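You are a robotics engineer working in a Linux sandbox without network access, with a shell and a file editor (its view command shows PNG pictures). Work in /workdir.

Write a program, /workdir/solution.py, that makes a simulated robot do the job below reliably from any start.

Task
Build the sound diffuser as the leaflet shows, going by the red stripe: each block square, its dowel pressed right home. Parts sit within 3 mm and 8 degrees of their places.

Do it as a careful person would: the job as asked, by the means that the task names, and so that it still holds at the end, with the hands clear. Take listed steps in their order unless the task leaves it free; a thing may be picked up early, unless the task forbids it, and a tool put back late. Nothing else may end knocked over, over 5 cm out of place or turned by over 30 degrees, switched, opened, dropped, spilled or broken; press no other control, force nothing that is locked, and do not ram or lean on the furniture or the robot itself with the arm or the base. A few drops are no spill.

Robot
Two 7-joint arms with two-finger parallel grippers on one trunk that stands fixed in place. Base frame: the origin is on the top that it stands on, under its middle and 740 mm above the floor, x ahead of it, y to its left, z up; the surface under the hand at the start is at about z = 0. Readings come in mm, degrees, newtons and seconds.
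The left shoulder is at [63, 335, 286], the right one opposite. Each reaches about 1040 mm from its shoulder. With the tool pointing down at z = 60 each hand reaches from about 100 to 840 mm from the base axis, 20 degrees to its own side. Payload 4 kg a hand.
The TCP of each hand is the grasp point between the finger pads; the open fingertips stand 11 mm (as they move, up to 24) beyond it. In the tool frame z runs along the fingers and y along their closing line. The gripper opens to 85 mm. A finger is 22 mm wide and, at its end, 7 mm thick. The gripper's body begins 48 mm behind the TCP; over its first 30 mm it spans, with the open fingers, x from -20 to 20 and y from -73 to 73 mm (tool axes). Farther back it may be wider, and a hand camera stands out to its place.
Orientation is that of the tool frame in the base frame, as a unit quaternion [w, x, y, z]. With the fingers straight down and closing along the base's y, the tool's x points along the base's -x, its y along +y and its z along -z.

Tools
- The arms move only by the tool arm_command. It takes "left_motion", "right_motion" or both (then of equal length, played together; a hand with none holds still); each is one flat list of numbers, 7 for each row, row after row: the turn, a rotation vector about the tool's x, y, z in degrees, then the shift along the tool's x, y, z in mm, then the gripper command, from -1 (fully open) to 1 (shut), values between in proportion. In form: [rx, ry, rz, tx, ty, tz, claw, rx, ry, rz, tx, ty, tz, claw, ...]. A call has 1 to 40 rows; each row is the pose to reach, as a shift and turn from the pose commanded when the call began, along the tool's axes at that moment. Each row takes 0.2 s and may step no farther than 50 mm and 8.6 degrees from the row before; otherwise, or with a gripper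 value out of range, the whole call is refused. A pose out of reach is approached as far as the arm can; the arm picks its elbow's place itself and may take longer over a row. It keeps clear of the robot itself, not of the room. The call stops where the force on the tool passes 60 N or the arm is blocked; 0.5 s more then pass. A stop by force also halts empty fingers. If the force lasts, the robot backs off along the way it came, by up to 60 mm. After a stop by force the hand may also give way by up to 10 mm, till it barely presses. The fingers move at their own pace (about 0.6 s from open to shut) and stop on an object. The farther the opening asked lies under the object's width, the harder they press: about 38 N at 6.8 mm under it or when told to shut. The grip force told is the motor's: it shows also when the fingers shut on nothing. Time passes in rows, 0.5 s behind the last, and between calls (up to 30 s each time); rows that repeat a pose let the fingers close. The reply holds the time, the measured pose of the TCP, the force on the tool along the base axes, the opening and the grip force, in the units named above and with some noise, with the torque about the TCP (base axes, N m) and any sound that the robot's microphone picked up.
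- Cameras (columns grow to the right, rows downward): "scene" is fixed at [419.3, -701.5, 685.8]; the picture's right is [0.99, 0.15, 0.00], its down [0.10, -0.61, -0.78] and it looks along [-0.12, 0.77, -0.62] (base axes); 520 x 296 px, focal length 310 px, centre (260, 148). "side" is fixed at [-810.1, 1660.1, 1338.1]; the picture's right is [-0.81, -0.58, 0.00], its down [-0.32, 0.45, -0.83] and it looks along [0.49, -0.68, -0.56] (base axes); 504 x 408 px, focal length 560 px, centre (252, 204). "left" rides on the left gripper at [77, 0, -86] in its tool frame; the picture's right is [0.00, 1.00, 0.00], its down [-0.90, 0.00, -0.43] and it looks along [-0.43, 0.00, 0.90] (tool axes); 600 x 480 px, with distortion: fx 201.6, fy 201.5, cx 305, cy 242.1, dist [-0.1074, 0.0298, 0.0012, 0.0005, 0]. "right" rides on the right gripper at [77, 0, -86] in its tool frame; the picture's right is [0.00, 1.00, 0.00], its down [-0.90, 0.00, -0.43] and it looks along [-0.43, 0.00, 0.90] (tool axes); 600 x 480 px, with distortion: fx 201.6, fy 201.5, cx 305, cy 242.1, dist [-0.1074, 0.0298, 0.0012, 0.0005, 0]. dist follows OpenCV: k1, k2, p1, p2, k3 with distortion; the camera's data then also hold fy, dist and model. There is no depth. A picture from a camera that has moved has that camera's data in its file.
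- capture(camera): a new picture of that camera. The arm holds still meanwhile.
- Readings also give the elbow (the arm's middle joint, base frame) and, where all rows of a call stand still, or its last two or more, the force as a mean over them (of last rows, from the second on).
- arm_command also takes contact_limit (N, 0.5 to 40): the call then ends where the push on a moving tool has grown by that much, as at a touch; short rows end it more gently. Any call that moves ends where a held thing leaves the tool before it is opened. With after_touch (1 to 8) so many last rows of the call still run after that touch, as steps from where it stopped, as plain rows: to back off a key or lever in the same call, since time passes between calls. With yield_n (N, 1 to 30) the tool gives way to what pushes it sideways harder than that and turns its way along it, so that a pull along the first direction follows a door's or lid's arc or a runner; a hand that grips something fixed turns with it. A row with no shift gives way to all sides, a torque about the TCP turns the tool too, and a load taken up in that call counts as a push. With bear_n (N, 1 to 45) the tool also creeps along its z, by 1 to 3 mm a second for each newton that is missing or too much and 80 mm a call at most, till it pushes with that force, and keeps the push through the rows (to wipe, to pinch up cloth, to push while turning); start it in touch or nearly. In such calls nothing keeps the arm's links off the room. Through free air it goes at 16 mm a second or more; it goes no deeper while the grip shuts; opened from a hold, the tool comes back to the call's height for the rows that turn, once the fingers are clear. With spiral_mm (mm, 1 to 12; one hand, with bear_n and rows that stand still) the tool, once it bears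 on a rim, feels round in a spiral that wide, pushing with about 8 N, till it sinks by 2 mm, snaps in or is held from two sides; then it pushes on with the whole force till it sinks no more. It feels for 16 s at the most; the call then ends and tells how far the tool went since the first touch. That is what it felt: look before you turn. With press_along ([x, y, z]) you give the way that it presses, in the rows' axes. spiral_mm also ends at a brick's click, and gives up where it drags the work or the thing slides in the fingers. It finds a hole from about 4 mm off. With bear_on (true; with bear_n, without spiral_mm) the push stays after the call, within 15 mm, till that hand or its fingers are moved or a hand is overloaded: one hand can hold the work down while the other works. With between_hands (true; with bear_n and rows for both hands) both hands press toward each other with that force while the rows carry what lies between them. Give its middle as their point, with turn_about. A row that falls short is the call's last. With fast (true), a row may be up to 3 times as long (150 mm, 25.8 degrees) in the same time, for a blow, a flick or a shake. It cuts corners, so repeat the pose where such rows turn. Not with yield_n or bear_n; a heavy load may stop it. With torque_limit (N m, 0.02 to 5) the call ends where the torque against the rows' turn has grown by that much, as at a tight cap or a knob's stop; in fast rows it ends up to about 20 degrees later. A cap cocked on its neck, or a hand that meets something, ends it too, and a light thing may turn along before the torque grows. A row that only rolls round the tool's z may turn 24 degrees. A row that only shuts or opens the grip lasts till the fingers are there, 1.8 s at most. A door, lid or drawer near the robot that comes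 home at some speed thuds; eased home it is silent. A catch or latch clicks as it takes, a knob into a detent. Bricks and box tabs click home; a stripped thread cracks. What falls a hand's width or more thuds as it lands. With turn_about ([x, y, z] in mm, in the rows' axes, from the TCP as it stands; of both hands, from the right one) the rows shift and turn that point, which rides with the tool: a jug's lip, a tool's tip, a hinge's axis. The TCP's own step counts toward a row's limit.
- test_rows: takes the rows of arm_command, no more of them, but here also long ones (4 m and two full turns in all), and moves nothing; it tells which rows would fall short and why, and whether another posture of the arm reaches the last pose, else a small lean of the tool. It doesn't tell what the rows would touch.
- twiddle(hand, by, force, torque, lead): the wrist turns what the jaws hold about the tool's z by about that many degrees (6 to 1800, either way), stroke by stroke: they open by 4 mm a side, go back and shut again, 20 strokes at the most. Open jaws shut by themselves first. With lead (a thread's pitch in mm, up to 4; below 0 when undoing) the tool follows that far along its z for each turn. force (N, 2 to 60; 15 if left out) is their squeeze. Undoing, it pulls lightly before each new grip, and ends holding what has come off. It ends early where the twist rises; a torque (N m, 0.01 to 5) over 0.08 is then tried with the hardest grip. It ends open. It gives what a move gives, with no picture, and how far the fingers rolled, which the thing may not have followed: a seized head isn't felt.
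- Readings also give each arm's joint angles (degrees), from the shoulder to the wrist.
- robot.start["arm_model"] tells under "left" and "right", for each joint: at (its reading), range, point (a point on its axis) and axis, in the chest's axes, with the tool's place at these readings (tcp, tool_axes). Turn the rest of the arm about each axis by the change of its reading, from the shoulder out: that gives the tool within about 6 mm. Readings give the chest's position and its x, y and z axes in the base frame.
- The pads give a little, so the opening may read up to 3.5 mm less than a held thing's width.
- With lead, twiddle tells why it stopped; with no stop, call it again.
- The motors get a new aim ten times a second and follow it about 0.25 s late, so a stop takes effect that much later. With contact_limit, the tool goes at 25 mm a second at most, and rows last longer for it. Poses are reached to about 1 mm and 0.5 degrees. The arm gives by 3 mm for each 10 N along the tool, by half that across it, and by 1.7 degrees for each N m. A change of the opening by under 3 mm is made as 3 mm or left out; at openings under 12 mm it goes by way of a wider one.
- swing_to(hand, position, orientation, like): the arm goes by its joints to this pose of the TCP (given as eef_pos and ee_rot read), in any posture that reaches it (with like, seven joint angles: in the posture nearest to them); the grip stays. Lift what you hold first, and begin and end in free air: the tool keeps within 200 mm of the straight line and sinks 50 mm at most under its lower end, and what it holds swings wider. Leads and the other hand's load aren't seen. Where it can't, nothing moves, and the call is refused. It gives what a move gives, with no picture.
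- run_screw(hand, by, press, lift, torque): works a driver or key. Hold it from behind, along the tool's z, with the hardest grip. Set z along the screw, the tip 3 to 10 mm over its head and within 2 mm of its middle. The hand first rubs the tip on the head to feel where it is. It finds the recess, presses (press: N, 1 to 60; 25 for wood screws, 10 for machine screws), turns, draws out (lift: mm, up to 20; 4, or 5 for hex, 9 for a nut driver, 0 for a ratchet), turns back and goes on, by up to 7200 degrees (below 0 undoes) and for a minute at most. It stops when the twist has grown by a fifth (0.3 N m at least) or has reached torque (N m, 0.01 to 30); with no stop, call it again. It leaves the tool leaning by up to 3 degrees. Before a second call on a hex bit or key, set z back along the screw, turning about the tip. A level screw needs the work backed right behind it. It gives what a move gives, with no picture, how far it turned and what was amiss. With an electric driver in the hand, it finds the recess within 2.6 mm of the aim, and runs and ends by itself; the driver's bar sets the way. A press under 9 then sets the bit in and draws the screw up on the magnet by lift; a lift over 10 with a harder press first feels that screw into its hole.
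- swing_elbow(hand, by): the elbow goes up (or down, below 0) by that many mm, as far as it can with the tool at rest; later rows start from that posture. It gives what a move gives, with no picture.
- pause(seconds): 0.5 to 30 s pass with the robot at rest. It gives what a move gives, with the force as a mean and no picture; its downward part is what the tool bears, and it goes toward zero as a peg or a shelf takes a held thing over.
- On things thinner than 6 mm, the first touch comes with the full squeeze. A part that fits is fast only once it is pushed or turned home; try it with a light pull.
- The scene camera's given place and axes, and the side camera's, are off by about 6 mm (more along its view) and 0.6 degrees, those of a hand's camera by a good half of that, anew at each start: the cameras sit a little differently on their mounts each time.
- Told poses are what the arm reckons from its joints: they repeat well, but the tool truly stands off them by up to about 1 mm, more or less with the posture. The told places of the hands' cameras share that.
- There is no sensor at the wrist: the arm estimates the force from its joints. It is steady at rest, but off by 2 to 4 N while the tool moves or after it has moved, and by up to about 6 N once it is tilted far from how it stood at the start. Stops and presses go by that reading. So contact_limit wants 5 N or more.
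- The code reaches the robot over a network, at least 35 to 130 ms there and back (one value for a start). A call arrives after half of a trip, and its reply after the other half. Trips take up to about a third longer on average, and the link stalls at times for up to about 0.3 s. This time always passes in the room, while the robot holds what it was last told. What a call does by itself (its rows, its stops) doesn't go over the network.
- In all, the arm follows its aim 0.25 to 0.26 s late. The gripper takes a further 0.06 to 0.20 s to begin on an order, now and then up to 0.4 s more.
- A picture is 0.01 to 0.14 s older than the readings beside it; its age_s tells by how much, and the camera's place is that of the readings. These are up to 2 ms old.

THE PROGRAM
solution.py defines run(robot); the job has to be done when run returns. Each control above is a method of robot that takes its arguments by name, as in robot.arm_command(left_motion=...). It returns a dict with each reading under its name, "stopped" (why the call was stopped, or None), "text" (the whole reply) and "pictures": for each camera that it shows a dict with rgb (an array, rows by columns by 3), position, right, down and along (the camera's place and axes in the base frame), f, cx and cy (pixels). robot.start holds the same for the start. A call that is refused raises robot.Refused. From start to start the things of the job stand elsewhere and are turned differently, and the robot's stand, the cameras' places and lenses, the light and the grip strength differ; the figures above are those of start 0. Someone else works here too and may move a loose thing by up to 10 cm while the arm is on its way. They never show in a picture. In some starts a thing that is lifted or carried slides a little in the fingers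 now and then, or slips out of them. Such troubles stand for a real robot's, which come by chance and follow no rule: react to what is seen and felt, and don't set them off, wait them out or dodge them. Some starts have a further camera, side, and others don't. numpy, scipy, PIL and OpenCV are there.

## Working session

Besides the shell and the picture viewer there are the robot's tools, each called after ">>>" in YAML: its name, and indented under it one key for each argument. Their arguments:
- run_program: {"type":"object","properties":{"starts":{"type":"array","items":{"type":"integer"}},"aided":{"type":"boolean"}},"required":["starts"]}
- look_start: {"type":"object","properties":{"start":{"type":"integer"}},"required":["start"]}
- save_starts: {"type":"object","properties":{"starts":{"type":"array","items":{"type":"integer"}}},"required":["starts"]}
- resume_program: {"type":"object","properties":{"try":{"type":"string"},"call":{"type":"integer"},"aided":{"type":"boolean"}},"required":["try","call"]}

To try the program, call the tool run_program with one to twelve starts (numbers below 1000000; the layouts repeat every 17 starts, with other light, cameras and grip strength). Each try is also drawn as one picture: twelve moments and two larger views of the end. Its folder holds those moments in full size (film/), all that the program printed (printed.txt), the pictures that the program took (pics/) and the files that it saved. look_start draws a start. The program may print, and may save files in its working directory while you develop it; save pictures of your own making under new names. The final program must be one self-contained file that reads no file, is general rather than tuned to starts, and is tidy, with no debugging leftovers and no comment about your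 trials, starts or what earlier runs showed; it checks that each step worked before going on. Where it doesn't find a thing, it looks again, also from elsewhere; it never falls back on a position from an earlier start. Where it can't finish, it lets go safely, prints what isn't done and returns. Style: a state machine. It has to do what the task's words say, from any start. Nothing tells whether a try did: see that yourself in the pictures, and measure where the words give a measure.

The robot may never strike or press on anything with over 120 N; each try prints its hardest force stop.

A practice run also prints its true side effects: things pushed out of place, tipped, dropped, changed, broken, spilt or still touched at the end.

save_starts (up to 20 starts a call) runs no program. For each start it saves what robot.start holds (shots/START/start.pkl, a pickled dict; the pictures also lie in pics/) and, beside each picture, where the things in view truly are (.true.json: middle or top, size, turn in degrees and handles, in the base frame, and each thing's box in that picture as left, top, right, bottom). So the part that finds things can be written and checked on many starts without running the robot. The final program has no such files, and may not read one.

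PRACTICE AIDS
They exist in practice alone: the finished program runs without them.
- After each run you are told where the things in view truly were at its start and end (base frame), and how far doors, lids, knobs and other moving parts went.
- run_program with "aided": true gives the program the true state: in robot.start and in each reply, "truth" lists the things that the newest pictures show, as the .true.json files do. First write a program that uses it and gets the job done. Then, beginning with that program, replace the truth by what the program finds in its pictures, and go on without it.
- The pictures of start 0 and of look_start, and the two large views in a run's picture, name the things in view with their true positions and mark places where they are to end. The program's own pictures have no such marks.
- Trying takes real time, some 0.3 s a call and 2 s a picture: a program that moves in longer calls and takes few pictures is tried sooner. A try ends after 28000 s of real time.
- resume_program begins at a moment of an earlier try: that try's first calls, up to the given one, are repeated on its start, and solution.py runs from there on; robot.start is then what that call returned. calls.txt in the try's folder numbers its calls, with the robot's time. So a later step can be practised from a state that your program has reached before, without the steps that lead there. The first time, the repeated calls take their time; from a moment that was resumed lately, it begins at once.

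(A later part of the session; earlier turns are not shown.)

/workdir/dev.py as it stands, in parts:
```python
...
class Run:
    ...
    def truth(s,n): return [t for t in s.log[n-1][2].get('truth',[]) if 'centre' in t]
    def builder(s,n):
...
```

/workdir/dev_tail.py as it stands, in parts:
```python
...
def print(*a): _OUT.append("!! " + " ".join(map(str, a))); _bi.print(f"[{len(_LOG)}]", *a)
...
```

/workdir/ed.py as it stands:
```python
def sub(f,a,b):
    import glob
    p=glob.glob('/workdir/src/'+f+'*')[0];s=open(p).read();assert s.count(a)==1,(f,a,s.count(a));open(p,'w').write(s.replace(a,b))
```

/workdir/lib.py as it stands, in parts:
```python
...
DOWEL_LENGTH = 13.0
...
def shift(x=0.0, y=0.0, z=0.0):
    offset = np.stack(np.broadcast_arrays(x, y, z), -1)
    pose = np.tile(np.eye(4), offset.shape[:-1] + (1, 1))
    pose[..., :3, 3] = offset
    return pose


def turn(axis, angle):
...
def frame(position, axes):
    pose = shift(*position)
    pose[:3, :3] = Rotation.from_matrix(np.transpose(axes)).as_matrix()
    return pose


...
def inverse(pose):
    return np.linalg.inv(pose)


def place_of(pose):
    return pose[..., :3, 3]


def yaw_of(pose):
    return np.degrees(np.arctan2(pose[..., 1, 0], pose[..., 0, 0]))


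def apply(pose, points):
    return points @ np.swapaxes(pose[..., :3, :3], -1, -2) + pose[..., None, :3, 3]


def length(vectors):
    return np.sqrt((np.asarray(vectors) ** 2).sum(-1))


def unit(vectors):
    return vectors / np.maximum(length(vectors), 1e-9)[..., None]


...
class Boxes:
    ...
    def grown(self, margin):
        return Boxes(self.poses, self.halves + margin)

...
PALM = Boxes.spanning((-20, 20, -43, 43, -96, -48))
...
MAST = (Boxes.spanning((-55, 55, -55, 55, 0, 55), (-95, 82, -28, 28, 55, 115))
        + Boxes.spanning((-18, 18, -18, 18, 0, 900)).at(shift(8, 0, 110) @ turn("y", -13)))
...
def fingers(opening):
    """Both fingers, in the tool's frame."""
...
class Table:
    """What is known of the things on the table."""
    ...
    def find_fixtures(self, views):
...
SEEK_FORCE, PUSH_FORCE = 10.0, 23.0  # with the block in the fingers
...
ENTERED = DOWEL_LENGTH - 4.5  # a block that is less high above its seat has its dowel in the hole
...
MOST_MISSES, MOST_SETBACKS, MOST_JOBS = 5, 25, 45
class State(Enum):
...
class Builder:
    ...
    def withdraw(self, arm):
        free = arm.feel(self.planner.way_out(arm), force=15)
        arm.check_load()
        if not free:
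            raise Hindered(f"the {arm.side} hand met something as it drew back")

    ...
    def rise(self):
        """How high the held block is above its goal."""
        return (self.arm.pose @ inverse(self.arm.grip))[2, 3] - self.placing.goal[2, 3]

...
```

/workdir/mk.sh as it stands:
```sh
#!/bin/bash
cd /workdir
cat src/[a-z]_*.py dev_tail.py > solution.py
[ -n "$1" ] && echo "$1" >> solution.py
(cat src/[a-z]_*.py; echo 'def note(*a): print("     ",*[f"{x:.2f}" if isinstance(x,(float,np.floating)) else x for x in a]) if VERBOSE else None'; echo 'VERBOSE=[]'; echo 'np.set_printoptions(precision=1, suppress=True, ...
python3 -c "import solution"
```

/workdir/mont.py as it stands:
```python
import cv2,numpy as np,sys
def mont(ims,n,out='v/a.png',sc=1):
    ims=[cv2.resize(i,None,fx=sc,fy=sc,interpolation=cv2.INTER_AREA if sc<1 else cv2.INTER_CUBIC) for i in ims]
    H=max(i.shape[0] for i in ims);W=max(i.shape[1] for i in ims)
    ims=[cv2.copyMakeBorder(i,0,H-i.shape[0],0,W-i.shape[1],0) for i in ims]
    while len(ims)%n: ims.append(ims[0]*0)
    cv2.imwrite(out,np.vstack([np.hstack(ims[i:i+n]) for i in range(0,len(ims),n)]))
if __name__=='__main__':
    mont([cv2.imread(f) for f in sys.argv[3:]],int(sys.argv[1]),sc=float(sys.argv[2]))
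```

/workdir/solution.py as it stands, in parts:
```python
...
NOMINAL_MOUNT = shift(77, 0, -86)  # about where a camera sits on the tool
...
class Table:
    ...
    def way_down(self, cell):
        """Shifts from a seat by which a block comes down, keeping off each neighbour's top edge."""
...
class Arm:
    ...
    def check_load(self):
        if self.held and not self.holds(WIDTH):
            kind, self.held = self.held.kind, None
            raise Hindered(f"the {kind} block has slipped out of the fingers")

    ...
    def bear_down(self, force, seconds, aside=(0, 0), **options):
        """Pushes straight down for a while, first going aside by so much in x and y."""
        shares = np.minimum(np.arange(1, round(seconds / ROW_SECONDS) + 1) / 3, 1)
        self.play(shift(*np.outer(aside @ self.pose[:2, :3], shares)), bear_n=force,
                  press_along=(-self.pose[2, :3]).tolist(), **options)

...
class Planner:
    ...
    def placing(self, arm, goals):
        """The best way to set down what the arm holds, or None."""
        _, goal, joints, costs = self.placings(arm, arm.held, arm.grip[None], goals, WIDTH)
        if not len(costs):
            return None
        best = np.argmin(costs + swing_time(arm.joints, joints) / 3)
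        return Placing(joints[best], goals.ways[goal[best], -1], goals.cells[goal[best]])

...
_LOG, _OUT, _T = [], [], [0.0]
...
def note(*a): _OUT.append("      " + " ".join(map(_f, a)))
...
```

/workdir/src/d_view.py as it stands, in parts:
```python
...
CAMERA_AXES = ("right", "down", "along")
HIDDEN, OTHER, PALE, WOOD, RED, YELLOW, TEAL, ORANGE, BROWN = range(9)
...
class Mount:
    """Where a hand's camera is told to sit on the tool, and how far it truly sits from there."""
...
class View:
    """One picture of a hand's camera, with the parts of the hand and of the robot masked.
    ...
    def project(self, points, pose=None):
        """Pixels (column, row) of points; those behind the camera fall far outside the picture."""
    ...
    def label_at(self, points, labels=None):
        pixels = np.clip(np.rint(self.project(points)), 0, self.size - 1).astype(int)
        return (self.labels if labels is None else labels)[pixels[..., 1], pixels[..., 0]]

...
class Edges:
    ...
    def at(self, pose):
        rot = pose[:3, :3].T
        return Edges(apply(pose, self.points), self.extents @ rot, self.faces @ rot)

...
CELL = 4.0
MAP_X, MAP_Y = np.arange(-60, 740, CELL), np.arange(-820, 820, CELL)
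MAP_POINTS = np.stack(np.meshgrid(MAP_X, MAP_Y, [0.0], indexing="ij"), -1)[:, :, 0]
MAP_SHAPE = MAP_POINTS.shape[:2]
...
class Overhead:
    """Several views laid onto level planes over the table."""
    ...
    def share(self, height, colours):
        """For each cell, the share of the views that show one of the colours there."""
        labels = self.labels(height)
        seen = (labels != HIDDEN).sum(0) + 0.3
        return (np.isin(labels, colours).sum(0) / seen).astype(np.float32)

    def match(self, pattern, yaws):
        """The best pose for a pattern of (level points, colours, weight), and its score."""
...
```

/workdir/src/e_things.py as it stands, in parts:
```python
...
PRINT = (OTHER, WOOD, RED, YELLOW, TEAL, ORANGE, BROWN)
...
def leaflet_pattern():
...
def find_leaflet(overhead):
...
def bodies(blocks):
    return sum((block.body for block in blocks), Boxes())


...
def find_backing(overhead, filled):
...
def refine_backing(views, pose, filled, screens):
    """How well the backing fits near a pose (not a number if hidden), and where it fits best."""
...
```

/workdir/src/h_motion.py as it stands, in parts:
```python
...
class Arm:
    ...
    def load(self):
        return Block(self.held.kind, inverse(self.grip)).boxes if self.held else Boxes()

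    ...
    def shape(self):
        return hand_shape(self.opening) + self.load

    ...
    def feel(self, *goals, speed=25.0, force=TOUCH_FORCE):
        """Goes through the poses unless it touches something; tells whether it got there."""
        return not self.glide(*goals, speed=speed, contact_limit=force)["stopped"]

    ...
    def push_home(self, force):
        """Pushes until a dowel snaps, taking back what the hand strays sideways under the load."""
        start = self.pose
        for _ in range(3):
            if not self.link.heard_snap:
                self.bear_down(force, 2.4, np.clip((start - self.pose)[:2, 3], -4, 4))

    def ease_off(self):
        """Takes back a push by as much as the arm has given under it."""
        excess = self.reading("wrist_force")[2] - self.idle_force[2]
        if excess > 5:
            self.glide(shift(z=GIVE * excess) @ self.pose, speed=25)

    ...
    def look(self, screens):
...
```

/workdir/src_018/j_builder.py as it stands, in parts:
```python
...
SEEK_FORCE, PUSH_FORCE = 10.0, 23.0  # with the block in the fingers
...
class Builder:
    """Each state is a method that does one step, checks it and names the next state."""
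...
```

```bash
cd /workdir && cat > raw.py <<'E'
from dev import *
NM=shift(77,0,-86)@turn('y',-25.57)@turn('z',90)
class Raw:
    def __init__(s,d):
        s.dir=D='runs/'+d
        caps=[int(c[0]) for c in map(str.split,open(D+'/calls.txt')) if len(c)>3 and c[3]=='capture']
        s.fs=dict(zip(caps,sorted((f for f in glob.glob(D+'/pics/*.png') if '/000_' not in f),key=lambda f:int(os.path.basename(f).split('_')[0]))));s.caps=caps
        s.M={k:Mount(shift(77,0,-86)) for k in ('left','right')}
    def view(s,n,o=85):
        f=s.fs[n];p=json.load(open(f[:-3]+'json'));p['rgb']=cv2.imread(f)[...,::-1]
        tool=frame(p['position'],[p[a] for a in CAMERA_AXES])@inverse(NM)
        return View(p,tool,s.M['left' if 'left' in f else 'right'],fingers(o)+PALM,MAST)
E
cat > t_fix2.py <<'E'
from raw import *
from multiprocessing import Pool
def full(self,pattern,yaws):
    border=80
    layers=[(points,np.pad(cv2.blur(self.share(points[0,2],colours),(2,2)),border)*np.float32(weight/len(points))) for points,colours,weight in pattern]
    S=np.zeros((len(yaws),)+MAP_SHAPE,np.float32)
    for k,yaw in enumerate(yaws):
        for points,layer in layers:
            for i,j,_ in np.rint(apply(turn('z',yaw),points)/CELL+.5).astype(int)+border: S[k]+=layer[i:i+len(MAP_X),j:j+len(MAP_Y)]
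    S/=sum(w for *_,w in pattern);k,i,j=np.unravel_index(S.argmax(),S.shape)
    far=(np.abs((yaws-yaws[k]+180)%360-180)>12)[:,None,None]|(length(MAP_POINTS-MAP_POINTS[i,j])>25)
    OUT.extend([round(float(S.max()),2),round(float(S[far].max()),2)])
    return shift(*MAP_POINTS[i,j])@turn('z',yaws[k]),S.max()
Overhead.match=full;OUT=[]
def one(d):
    R=Raw(d);o=Overhead([R.view(n) for n in R.caps[:8]]);OUT.clear();find_backing(o,[]);find_leaflet(o);return d,*OUT
if __name__=='__main__':
    for r in Pool(2).map(one,[os.path.basename(d) for d in sorted(glob.glob('runs/01[235789]_*'))]): print(*r,end=' | ')
E
time python3 t_fix2.py
```

```text
012_start10 0.7 0.54 0.75 0.63 | 012_start11 0.74 0.61 0.76 0.62 | 012_start12 0.79 0.54 0.7 0.61 | 012_start13 0.85 0.62 0.77 0.62 | 012_start14 0.83 0.6 0.79 0.63 | 012_start15 0.67 0.5 0.72 0.61 | 012_start4 0.82 0.58 0.78 0.62 | 012_start5 0.75 0.52 0.82 0.68 | 012_start6 0.63 0.47 0.79 0.64 | 012_start7 0.76 0.55 0.79 0.65 | 012_start8 0.83 0.7 0.8 0.64 | 012_start9 0.71 0.5 0.79 0.63 | 013_start12 0.79 0.54 0.7 0.61 | 013_start15 0.67 0.51 0.7 0.62 | 013_start16 0.51 0.46 0.71 0.62 | 013_start20 0.69 0.51 0.72 0.64 | 013_start23 0.73 0.54 0.77 0.63 | 013_start25 0.76 0.62 0.79 0.63 | 013_start26 0.71 0.49 0.79 0.62 | 013_start28 0.78 0.65 0.8 0.65 | 013_start29 0.74 0.56 0.75 0.61 | 013_start32 0.78 0.56 0.81 0.64 | 013_start33 0.87 0.65 0.81 0.63 | 013_start36 0.82 0.58 0.8 0.65 | 015_start21 0.81 0.57 0.78 0.62 | 015_start22 0.74 0.52 0.84 0.66 | 015_start24 0.68 0.51 0.77 0.65 | 015_start26 0.73 0.51 0.79 0.62 | 015_start27 0.58 0.47 0.77 0.63 | 015_start29 0.72 0.55 0.75 0.62 | 015_start30 0.79 0.59 0.79 0.62 | 015_start31 0.7 0.55 0.62 0.61 | 015_start34 0.78 0.58 0.83 0.66 | 015_start35 0.63 0.49 0.79 0.65 | 015_start43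 0.7 0.48 0.76 0.63 | 015_start46 0.81 0.57 0.76 0.64 | 017_start27 0.58 0.47 0.77 0.63 | 017_start37 0.7 0.53 0.79 0.65 | 017_start38 0.74 0.53 0.78 0.62 | 017_start39 0.73 0.54 0.79 0.64 | 017_start40 0.8 0.57 0.83 0.64 | 017_start42 0.85 0.68 0.8 0.62 | 018_start102 0.75 0.54 0.82 0.68 | 018_start103 0.78 0.58 0.78 0.66 | 018_start104 0.73 0.54 0.76 0.64 | 018_start105 0.64 0.51 0.78 0.67 | 018_start106 0.77 0.54 0.77 0.61 | 018_start107 0.82 0.6 0.82 0.65 | 018_start108 0.71 0.5 0.82 0.63 | 018_start109 0.71 0.51 0.77 0.66 | 018_start110 0.78 0.63 0.8 0.64 | 018_start111 0.81 0.56 0.8 0.62 | 018_start112 0.76 0.55 0.8 0.65 | 018_start113 0.76 0.62 0.78 0.64 | 019_start114 0.82 0.57 0.77 0.64 | 019_start115 0.67 0.49 0.78 0.62 | 019_start116 0.68 0.51 0.79 0.63 | 019_start117 0.73 0.51 0.81 0.66 | 019_start118 0.71 0.52 0.77 0.63 | 019_start170003 0.72 0.54 0.8 0.65 | 019_start17015 0.83 0.58 0.81 0.64 | 019_start340006 0.76 0.54 0.8 0.62 | 019_start34016 0.78 0.55 0.78 0.63 | 019_start510010 0.74 0.53 0.79 0.65 | 019_start680012 0.81 0.56 0.76 0.62 | 019_start850014 0.76 0.53 0.74 0.65 | 
real	0m23.955s
user	0m40.396s
sys	0m1.681s
```

```bash
cd /workdir; cat > t_fix3.py <<'E'
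from raw import *
ims=[]
for d in ('015_start31','013_start16'):
    R=Raw(d)
    for k in (0,4):
        v=R.view(R.caps[k]);ims+=[v.lens['rgb'][:400,:,::-1],PAL[v.labels][:400]]
mont(ims,2)
E
python3 t_fix3.py; grep -h 'rough\|backing' runs/013_start16/trace.txt | head -6;  grep -h mount runs/013_start16/trace.txt runs/015_start31/trace.txt
```

```text
      rough backing [256. -80.   0.] -12.00 0.51
      backing 0.37 [(20, 20), (33, 48)] [253.1 -79.8  19.3] -13.89
      rough backing [252. -92.   0.] -15.00 0.74
      backing 0.78 [(20, 20), (48, 48)] [251.9 -90.9  20. ] -14.53
      rough backing [252. -92.   0.] -15.00 0.89
      backing 0.98 [(20, 20), (48, 48)] [252.5 -90.8  19.9] -14.58
      mount [  0.3  -1.6 -14.7  -0.3  -0.2  -0.2   1.5 -11.1   0.8  -0.7] [(10, 0.08), (10, 0.09), (10, 0.07), (10, 0.05), (10, 0.06)]
      mount [ -2.6   2.2 -10.7  -0.   -0.2   0.1   0.9   0.3  -0.2  -0. ] [(10, 0.06), (10, 0.07), (10, 0.08), (10, 0.18), (10, 0.13)]
      mount [-1.5 -5.  -5.8  0.2 -0.2 -0.3  1.8  2.4 -0.3 -3.2] [(10, 0.05), (10, 0.06), (10, 0.07), (10, 0.14), (10, 0.08)]
      mount [ 2.2 -3.2  3.6  0.   0.1  0.  -0.5 -0.4  0.1  0.1] [(10, 0.09), (10, 0.06), (10, 0.09), (10, 0.16), (10, 0.08)]
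```

View /workdir/v/a.png

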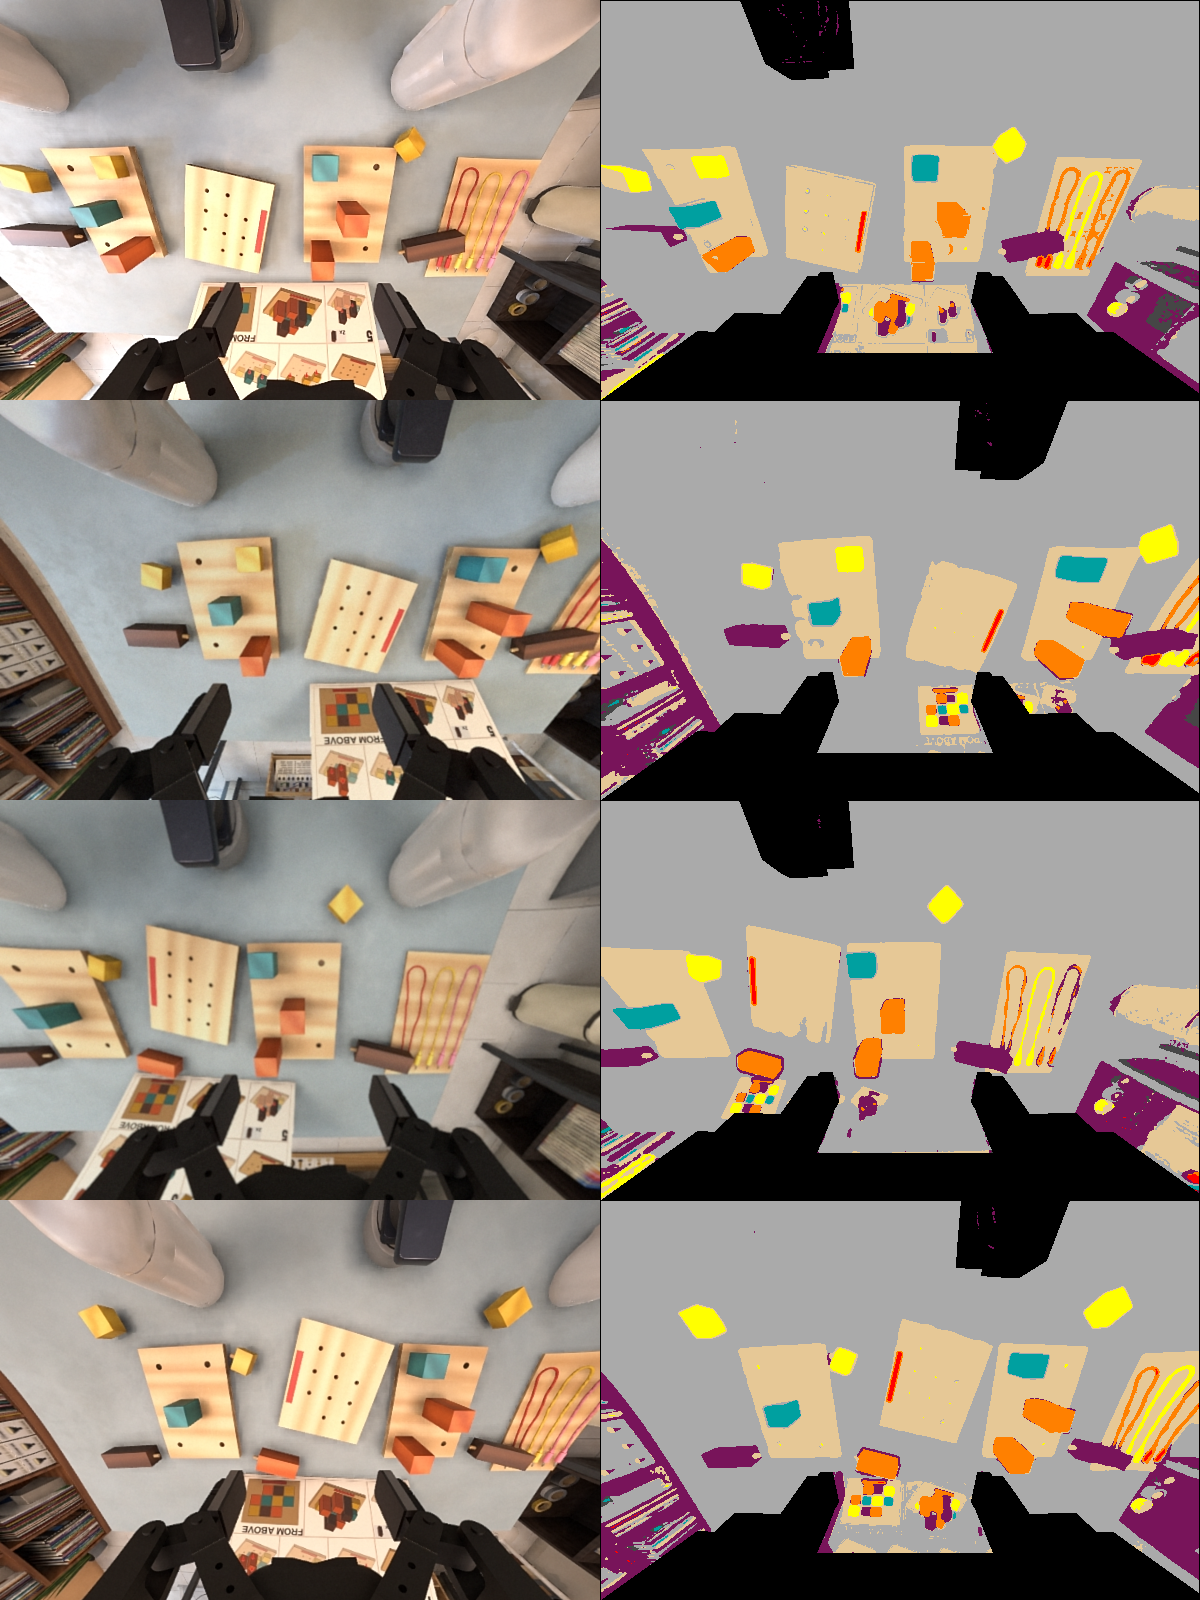

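```bash
cd /workdir && grep -n 'verhead\|PRINT' src/*.py; cat > t_fix4.py <<'E'
from t_fix2 import *
import copy
def ink(v,win,ratio):
    b=v.rgb[...,2]+10;w=copy.copy(v)
    dark=b<ratio*cv2.morphologyEx(b,cv2.MORPH_CLOSE,np.ones((win,win),np.uint8))
    w.labels=np.where(v.labels==HIDDEN,HIDDEN,np.where(dark,OTHER,PALE)).astype(np.uint8);return w
def wide(v,k):
    w=copy.copy(v);w.labels=np.where(cv2.dilate((v.labels==RED).astype(np.uint8),np.ones((k,k),np.uint8))>0,RED,v.labels);return w
def one(d):
    R=Raw(d);vs=[R.view(n) for n in R.caps[:8]];res=[];P=[]
    for a in [None,(61,.75),(91,.75),(91,.65),(121,.7),(91,.55)]:
        OUT.clear();P.append(Overhead([ink(v,*a) for v in vs] if a else vs).match(leaflet_pattern(),np.arange(-150,-29,2))[0]);res.append([*OUT,length(place_of(P[-1])-place_of(P[0]))])
    P=[]
    for k in (1,5,7,9):
        OUT.clear();lib.note=lambda *a:P.append(a[1]);find_backing(Overhead([wide(v,k) for v in vs]),[]);res.append([*OUT,length(P[-1]-P[0])])
    return res
if __name__=='__main__':
    np.set_printoptions(precision=2,suppress=True)
    D=[os.path.basename(d) for d in sorted(glob.glob('runs/01[235789]_*'))]
    r=np.array(Pool(2).map(one,D))
    for k in range(r.shape[1]): print(k,'best',np.sort(r[:,k,0])[[0,1,2,33]],'margin',np.sort(r[:,k,0]-r[:,k,1])[[0,1,2,33]],'second max',r[:,k,1].max(),'moved',np.sort(r[:,k,2])[-3:])
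E
time python3 t_fix4.py
```

```text
src/d_view.py:273:class Overhead:
src/e_things.py:4:PRINT = (OTHER, WOOD, RED, YELLOW, TEAL, ORANGE, BROWN)
src/e_things.py:26:        for xs, colours in ((blank, (PALE,)), (printed, PRINT)):
src/e_things.py:35:    for wanted in ((PALE,), PRINT):
src/e_things.py:44:def find_leaflet(overhead):
src/e_things.py:45:    pose, score = overhead.match(leaflet_pattern(), np.arange(-150, -29, 2))
src/e_things.py:52:        marks = [find_edges(view, edges, pose, Boxes(), reach) for view in overhead.views]
src/e_things.py:327:def find_backing(overhead, filled):
src/e_things.py:331:    pose, score = overhead.match(placed(pattern, shift(z=BOARD_TOP)), np.arange(0, 360, 3))
src/f_table.py:67:        overhead = Overhead(views)
src/f_table.py:68:        backing, leaflet = find_backing(overhead, self.filled), find_leaflet(overhead)
0 best [0.62 0.7  0.7  0.79] margin [0.01 0.08 0.08 0.15] second max 0.68 moved [0. 0. 0.]
1 best [0.72 0.74 0.74 0.79] margin [0.08 0.1  0.1  0.15] second max 0.71 moved [  5.66   5.66 341.69]
2 best [0.72 0.74 0.75 0.79] margin [0.08 0.1  0.1  0.15] second max 0.71 moved [  5.66   5.66 339.88]
3 best [0.72 0.75 0.75 0.79] margin [0.07 0.1  0.1  0.14] second max 0.7 moved [  5.66   8.94 339.88]
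4 best [0.73 0.75 0.75 0.79] margin [0.08 0.1  0.1  0.15] second max 0.71 moved [  5.66   8.94 341.69]
5 best [0.72 0.75 0.75 0.78] margin [0.07 0.1  0.1  0.13] second max 0.68 moved [  8.     8.94 341.69]
6 best [0.51 0.58 0.58 0.75] margin [0.05 0.11 0.11 0.21] second max 0.7 moved [0. 0. 0.]
7 best [0.63 0.74 0.74 0.88] margin [0.09 0.11 0.11 0.22] second max 0.77 moved [4.   5.66 5.66]
8 best [0.67 0.75 0.76 0.89] margin [0.08 0.11 0.12 0.2 ] second max 0.77 moved [5.66 5.66 5.66]
9 best [0.72 0.76 0.76 0.89] margin [0.11 0.11 0.12 0.17] second max 0.77 moved [5.66 5.66 8.  ]
real	1m35.525s
user	2m44.737s
sys	0m7.260s
```

```bash
cd /workdir && python3 - <<'E'
from ed import sub
sub('d','''    """Several views laid onto level planes over the table."""

    def __init__(self, views):
        self.views, self.planes = views, {}
''','''    """Several views, each labelled by the given function, laid onto level planes."""

    def __init__(self, views, labelling):
        self.views, self.planes = [(view, labelling(view)) for view in views], {}
''')
sub('d','''np.array([view.label_at(points) for view in self.views])''','''np.array([view.label_at(points, labels)
                                            for view, labels in self.views])''')
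sub('e','PRINT = (OTHER, WOOD, RED, YELLOW, TEAL, ORANGE, BROWN)\n','')
sub('e','(printed, PRINT))','(printed, (OTHER,)))')
sub('e','((PALE,), PRINT)','((PALE,), (OTHER,))')
sub('e','''def find_leaflet(overhead):
    pose, score = overhead.match(leaflet_pattern(), np.arange(-150, -29, 2))
    if score < 0.62:''','''def by_contrast(view):
    """Labels that tell print from blank paper by its being darker than its surroundings."""
    light = view.rgb[..., 2] + 10
    dark = light < 0.75 * cv2.morphologyEx(light, cv2.MORPH_CLOSE, np.ones((91, 91), np.uint8))
    return np.select([view.labels == HIDDEN, dark], [HIDDEN, OTHER], PALE)


def find_leaflet(views):
    pose, score = Overhead(views, by_contrast).match(leaflet_pattern(), np.arange(-150, -29, 2))
    if score < 0.66:''')
sub('e','for view in overhead.views]','for view in views]')
sub('e','''def find_backing(overhead, filled):
''','''def with_red_widened(view):
    """Labels by which views agree on the narrow stripe before their cameras are calibrated."""
    return np.where(ndimage.maximum_filter(view.labels == RED, 7), RED, view.labels)


def find_backing(views, filled):
    overhead = Overhead(views, with_red_widened)
''')
sub('f','''        overhead = Overhead(views)
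        backing, leaflet = find_backing(overhead, self.filled), find_leaflet(overhead)''','''        backing, leaflet = find_backing(views, self.filled), find_leaflet(views)''')
E
./mk.sh; cat > t_fix5.py <<'E'
from dev import *
from multiprocessing import Pool
def one(d):
    R=Run(d);ns=sorted(R.snap);out=[];S=[]
    m=Overhead.match
    def mm(s,*a): r=m(s,*a);S.append(r[1]);return r
    Overhead.match=mm
    for k,(st,g) in enumerate(itertools.groupby(ns,lambda n:R.snap[n]['state'])):
        g=list(g)[:8]
        if st!='survey' or len(g)<5: continue
        vs=[R.builder(n)[1] for n in g]
        if k==0:
            for v in vs: v.mount=Mount(v.mount.told)
        t=Table(filled=R.snap[g[0]]['filled']);S.clear();ok=t.find_fixtures(vs)
        T={x['name']:x for n in g for x in R.truth(n)}
        if not ok: out.append(f'{d} {g[0]} FAIL {S}');continue
        b,l=T['diffuser backing'],T['diffuser leaflet']
        eb=length(t.backing[:2,3]-b['centre'][:2]);el=apply(inverse(t.leaflet),np.array([l['centre']]))[0,:2]
        out.append((d,g[0],*S,eb,abs((yaw_of(t.backing)-b['yaw']+180)%360-180),*el,abs(yaw_of(t.leaflet)-l['yaw']),k))
    Overhead.match=m
    return out
if __name__=='__main__':
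    np.set_printoptions(precision=2,suppress=True)
    r=sum(Pool(2).map(one,[os.path.basename(d) for d in sorted(glob.glob('runs/01[2357]_*'))]),[])
    print([x for x in r if isinstance(x,str)]);A=np.array([x[2:] for x in r if not isinstance(x,str)])
    for B in (A[A[:,-1]==0],A[A[:,-1]>0]): print(len(B));print(np.percentile(B[:,:-1],[0,50,100],axis=0))
E
time python3 t_fix5.py
```

```text
multiprocessing.pool.RemoteTraceback: 
"""
Traceback (most recent call last):
  File "/workdir/t_fix5.py", line 17, in one
    b,l=T['diffuser backing'],T['diffuser leaflet']
                              ~^^^^^^^^^^^^^^^^^^^^
KeyError: 'diffuser leaflet'
"""

The above exception was the direct cause of the following exception:

Traceback (most recent call last):
  File "/workdir/t_fix5.py", line 24, in <module>
    r=sum(Pool(2).map(one,[os.path.basename(d) for d in sorted(glob.glob('runs/01[2357]_*'))]),[])
          ~~~~~~~~~~~^^^^^^^^^^^^^^^^^^^^^^^^^^^^^^^^^^^^^^^^^^^^^^^^^^^^^^^^^^^^^^^^^^^^^^^^^
KeyError: 'diffuser leaflet'

real	0m21.890s
user	0m39.073s
sys	0m1.214s
```

```bash
cd /workdir && sed -i 's/Pool(4)/Pool(2)/' t_lift.py && time python3 t_lift.py
```

```text
180 [0 0 0 0 0]
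[[0.58 0.1  0.13 0.09 0.09]
 [0.73 0.15 0.17 0.16 0.12]
 [0.8  0.24 0.22 0.23 0.19]
 [0.89 0.39 0.34 0.34 0.33]
 [0.95 0.5  0.48 0.46 0.48]
 [0.97 0.57 0.54 0.51 0.54]
 [0.98 0.6  0.57 0.59 0.56]]
slope 0.5918745493669952 median miss old 0.9045035825893639 new 0.7912979756810729 dz 0.083987606886594 0.3397219333283654 spirals 0.3055555555555556
real	1m19.072s
user	2m30.287s
sys	0m2.405s
```

```bash
cd /workdir && sed -i "s/T={x\['name'\]:x for n in g for x in R.truth(n)}/T={x['name']:x for x in R.start['truth']+[x for n in ns if n<=g[-1] for x in R.truth(n)]}/; s/^        b,l=T/        if 'diffuser leaflet' not in T: continue\n        b,l=T/" t_fix5.py && time python3 t_fix5.py; grep -n 'def insert' -A27 src/j_builder.py
```

```text
[]
42
[[  0.69   0.71   0.47   0.02  -5.51  93.64   0.01]
 [  0.89   0.8    2.7    0.41  -1.3   99.41   0.38]
 [  0.93   0.88   6.22   2.66   3.93 105.63   2.9 ]]
36
[[  0.64   0.75   0.04   0.    -2.1   98.18   0.14]
 [  0.75   0.81   0.85   0.22   0.    99.88   0.4 ]
 [  0.91   0.88   1.9    0.63   1.89 101.85   0.6 ]]
187:    def insert(self):
188-        """Lowers the block past its neighbours, feels for the hole and pushes the dowel in."""
189-        arm, cell = self.arm, self.placing.cell
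190-        scatter = shift(*min(self.misses, 2) * self.rng.normal(0, (0.4, 0.4, 0)))
191-        self.link.heard_snap = self.felt_home = False
192-        if arm.feel(*scatter @ self.table.way_down(cell) @ self.placing.goal @ arm.grip):
193-            arm.bear_down(SEEK_FORCE, 1.6)
194-            note("rise", self.rise())
195-            if self.rise() > ENTERED:
196-                arm.bear_down(PUSH_FORCE, 0.8, spiral_mm=4)
197-                note("rise", self.rise())
198-            if self.rise() < ENTERED:
199-                arm.push_home(PUSH_FORCE)
200-                note("rise", self.rise())
201-        arm.check_load()
202-        if not self.link.heard_snap and self.rise() > ENTERED:
203-            self.misses += 1
204-            self.withdraw(arm)
205-            return State.ALIGN if self.misses < MOST_MISSES else State.CARRY
206-        self.block.pose = shift(z=max(self.rise(), 0)) @ self.placing.goal
207-        self.table.loose.append(self.block)
208-        self.regrips_left = 2
209-        self.release(WIDTH)
210-        return State.CHECK
211-
212-    def check(self):
213-        """Looks whether a block that was pushed home sits as it should, or else where it is."""
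214-        arm, block, table = self.arm, self.block, self.table
real	0m37.723s
user	1m10.858s
sys	0m1.698s
```

```bash
cd /workdir && python3 - <<'E'
from ed import sub
sub('j','''        if not self.link.heard_snap and self.rise() > ENTERED:
            self.misses += 1
            self.withdraw(arm)
            return State.ALIGN if self.misses < MOST_MISSES else State.CARRY
        self.block.pose''','''        return State.LET_GO if self.link.heard_snap or self.rise() < ENTERED else State.BACK_OFF

    def back_off(self):
        """Lifts a block that seems to have missed its hole. If the backing follows, it has not."""
        arm = self.arm
        if self.rise() < DOWEL_LENGTH + 3:
            arm.ease_off()
            lowest = arm.pose
            arm.feel(shift(z=DOWEL_LENGTH + 3) @ lowest, force=15)
            fit, _ = self.table.fit_backing(self.look(arm), arm)
            if fit < 0.6:
                arm.feel(lowest)
                arm.push_home(PUSH_FORCE)
                return State.LET_GO
        self.misses += 1
        self.withdraw(arm)
        return State.ALIGN if self.misses < MOST_MISSES else State.CARRY

    def let_go(self):
        self.block.pose''')
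sub('j','''    INSERT = auto()
''','''    INSERT = auto()
    BACK_OFF = auto()
    LET_GO = auto()
''')
sub('f','''    def track_backing(self, view, arm):
        screens = bodies(self.loose) + arm.load.at(view.tool).grown(1.0)
        fit, pose = refine_backing([view], self.backing, self.filled, screens)
''','''    def fit_backing(self, view, arm):
        screens = bodies(self.loose) + arm.load.at(view.tool).grown(1.0)
        return refine_backing([view], self.backing, self.filled, screens)

    def track_backing(self, view, arm):
        fit, pose = self.fit_backing(view, arm)
''')
E
./mk.sh; cat > t_nc.py <<'E'
from raw import *
import re
ims=[]
for d in ('018_start108','019_start170003','019_start34016'):
    R=Raw(d);C=[c for c in map(str.split,open(R.dir+'/calls.txt')) if len(c)>3];s=''.join(c[3][0] for c in C)
    m=re.compile(r'a(s+a?pc){5}').search(s,60);k=m.start()+1
    print(d,k,[(c[0],c[1],c[3][0]) for c in C[k-7:k+2]])
    i=max(j for j,n in enumerate(R.caps) if n<=k);v=R.view(R.caps[i]);ims.append(v.lens['rgb'][:400,:,::-1]);p=place_of(v.tool@shift(z=70));print(p,v.tool[:3,2])
    w=max((R.view(n) for n in R.caps[i+1:i+9]),key=lambda w:unit(w.eye-p)[2]*(w.label_at(p[None])[0]!=HIDDEN))
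    im=np.ascontiguousarray(w.lens['rgb'][:400,:,::-1]);cv2.circle(im,tuple(w.project(p[None])[0].astype(int).tolist()),25,(255,0,0),1);ims.append(im)
mont(ims,2)
E
python3 t_nc.py
```

```text
018_start108 104 [('98', '231.0', 'a'), ('99', '232.1', 'p'), ('100', '232.2', 'c'), ('101', '236.1', 'a'), ('102', '238.0', 'a'), ('103', '239.6', 'a'), ('104', '242.5', 'a'), ('105', '250.9', 's'), ('106', '254.9', 's')]
[ 112.4 -439.9   42.4] [-0.2  0.7 -0.7]
019_start170003 313 [('307', '609.2', 's'), ('308', '618.4', 's'), ('309', '622.3', 's'), ('310', '623.6', 'a'), ('311', '624.7', 'p'), ('312', '624.8', 'c'), ('313', '627.3', 'a'), ('314', '631.3', 's'), ('315', '632.9', 'a')]
[415.6 268.3  29.7] [-0.7 -0.  -0.7]
019_start34016 356 [('350', '748.3', 'a'), ('351', '749.5', 'p'), ('352', '749.7', 'c'), ('353', '753.5', 'a'), ('354', '755.1', 'a'), ('355', '759.3', 'a'), ('356', '761.7', 'a'), ('357', '764.5', 's'), ('358', '768.9', 's')]
[ 236.8 -235.1   31.9] [-0.7 -0.  -0.7]
```

View /workdir/v/a.png

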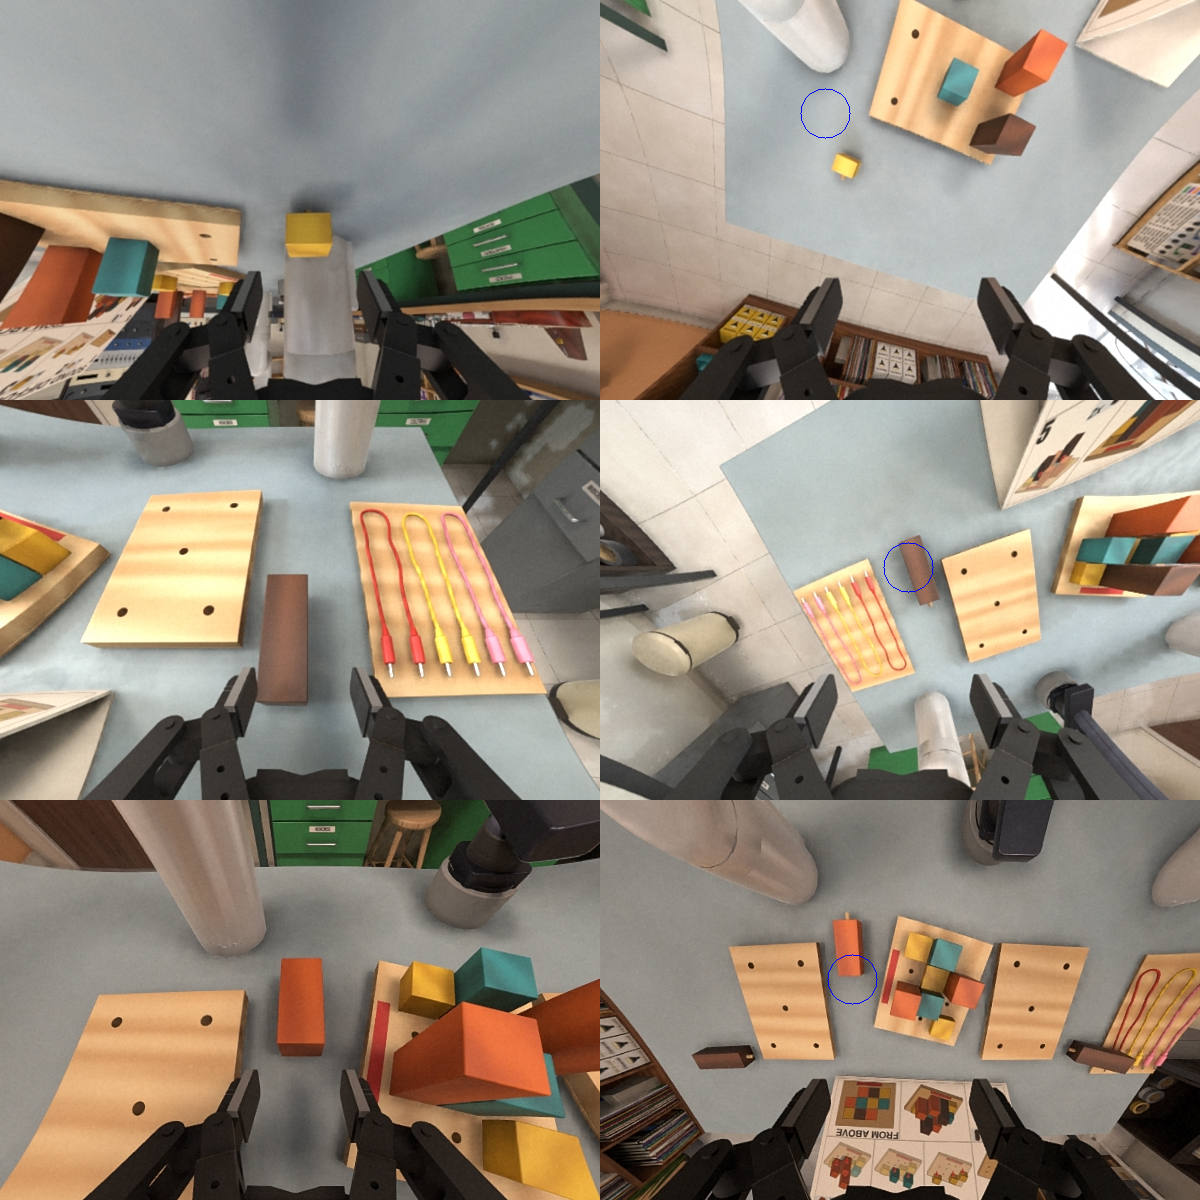

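```bash
cd /workdir && python3 - <<'E'
from ed import sub
s=open('src/j_builder.py').read()
if 'note("lifted"' not in s:
    sub('j','''            if fit < 0.6:
''','''            note("lifted", fit)
            if fit < 0.6:
''')
E
cat > provoke.py <<'E'
_insert = Builder.insert
def _provoked(self):
    arm, cell = self.arm, self.placing.cell
    if self.misses or length(place_of(self.arms[0].mount.told) - place_of(NOMINAL_MOUNT)) > 2.5:
        return _insert(self)
    _OUT.append("== insert provoked")
    self.link.heard_snap = self.felt_home = False
    if arm.feel(*self.table.way_down(cell) @ self.placing.goal @ arm.grip):
        arm.bear_down(SEEK_FORCE, 1.6); note("rise", self.rise())
        if len(self.table.filled) % 2:
            arm.bear_down(16, 1.6); note("rise", self.rise())
    arm.check_load()
    return State.BACK_OFF
Builder.insert = _provoked
E
./mk.sh "$(cat provoke.py)"; tail -3 solution.py
```

```text
    arm.check_load()
    return State.BACK_OFF
Builder.insert = _provoked
```

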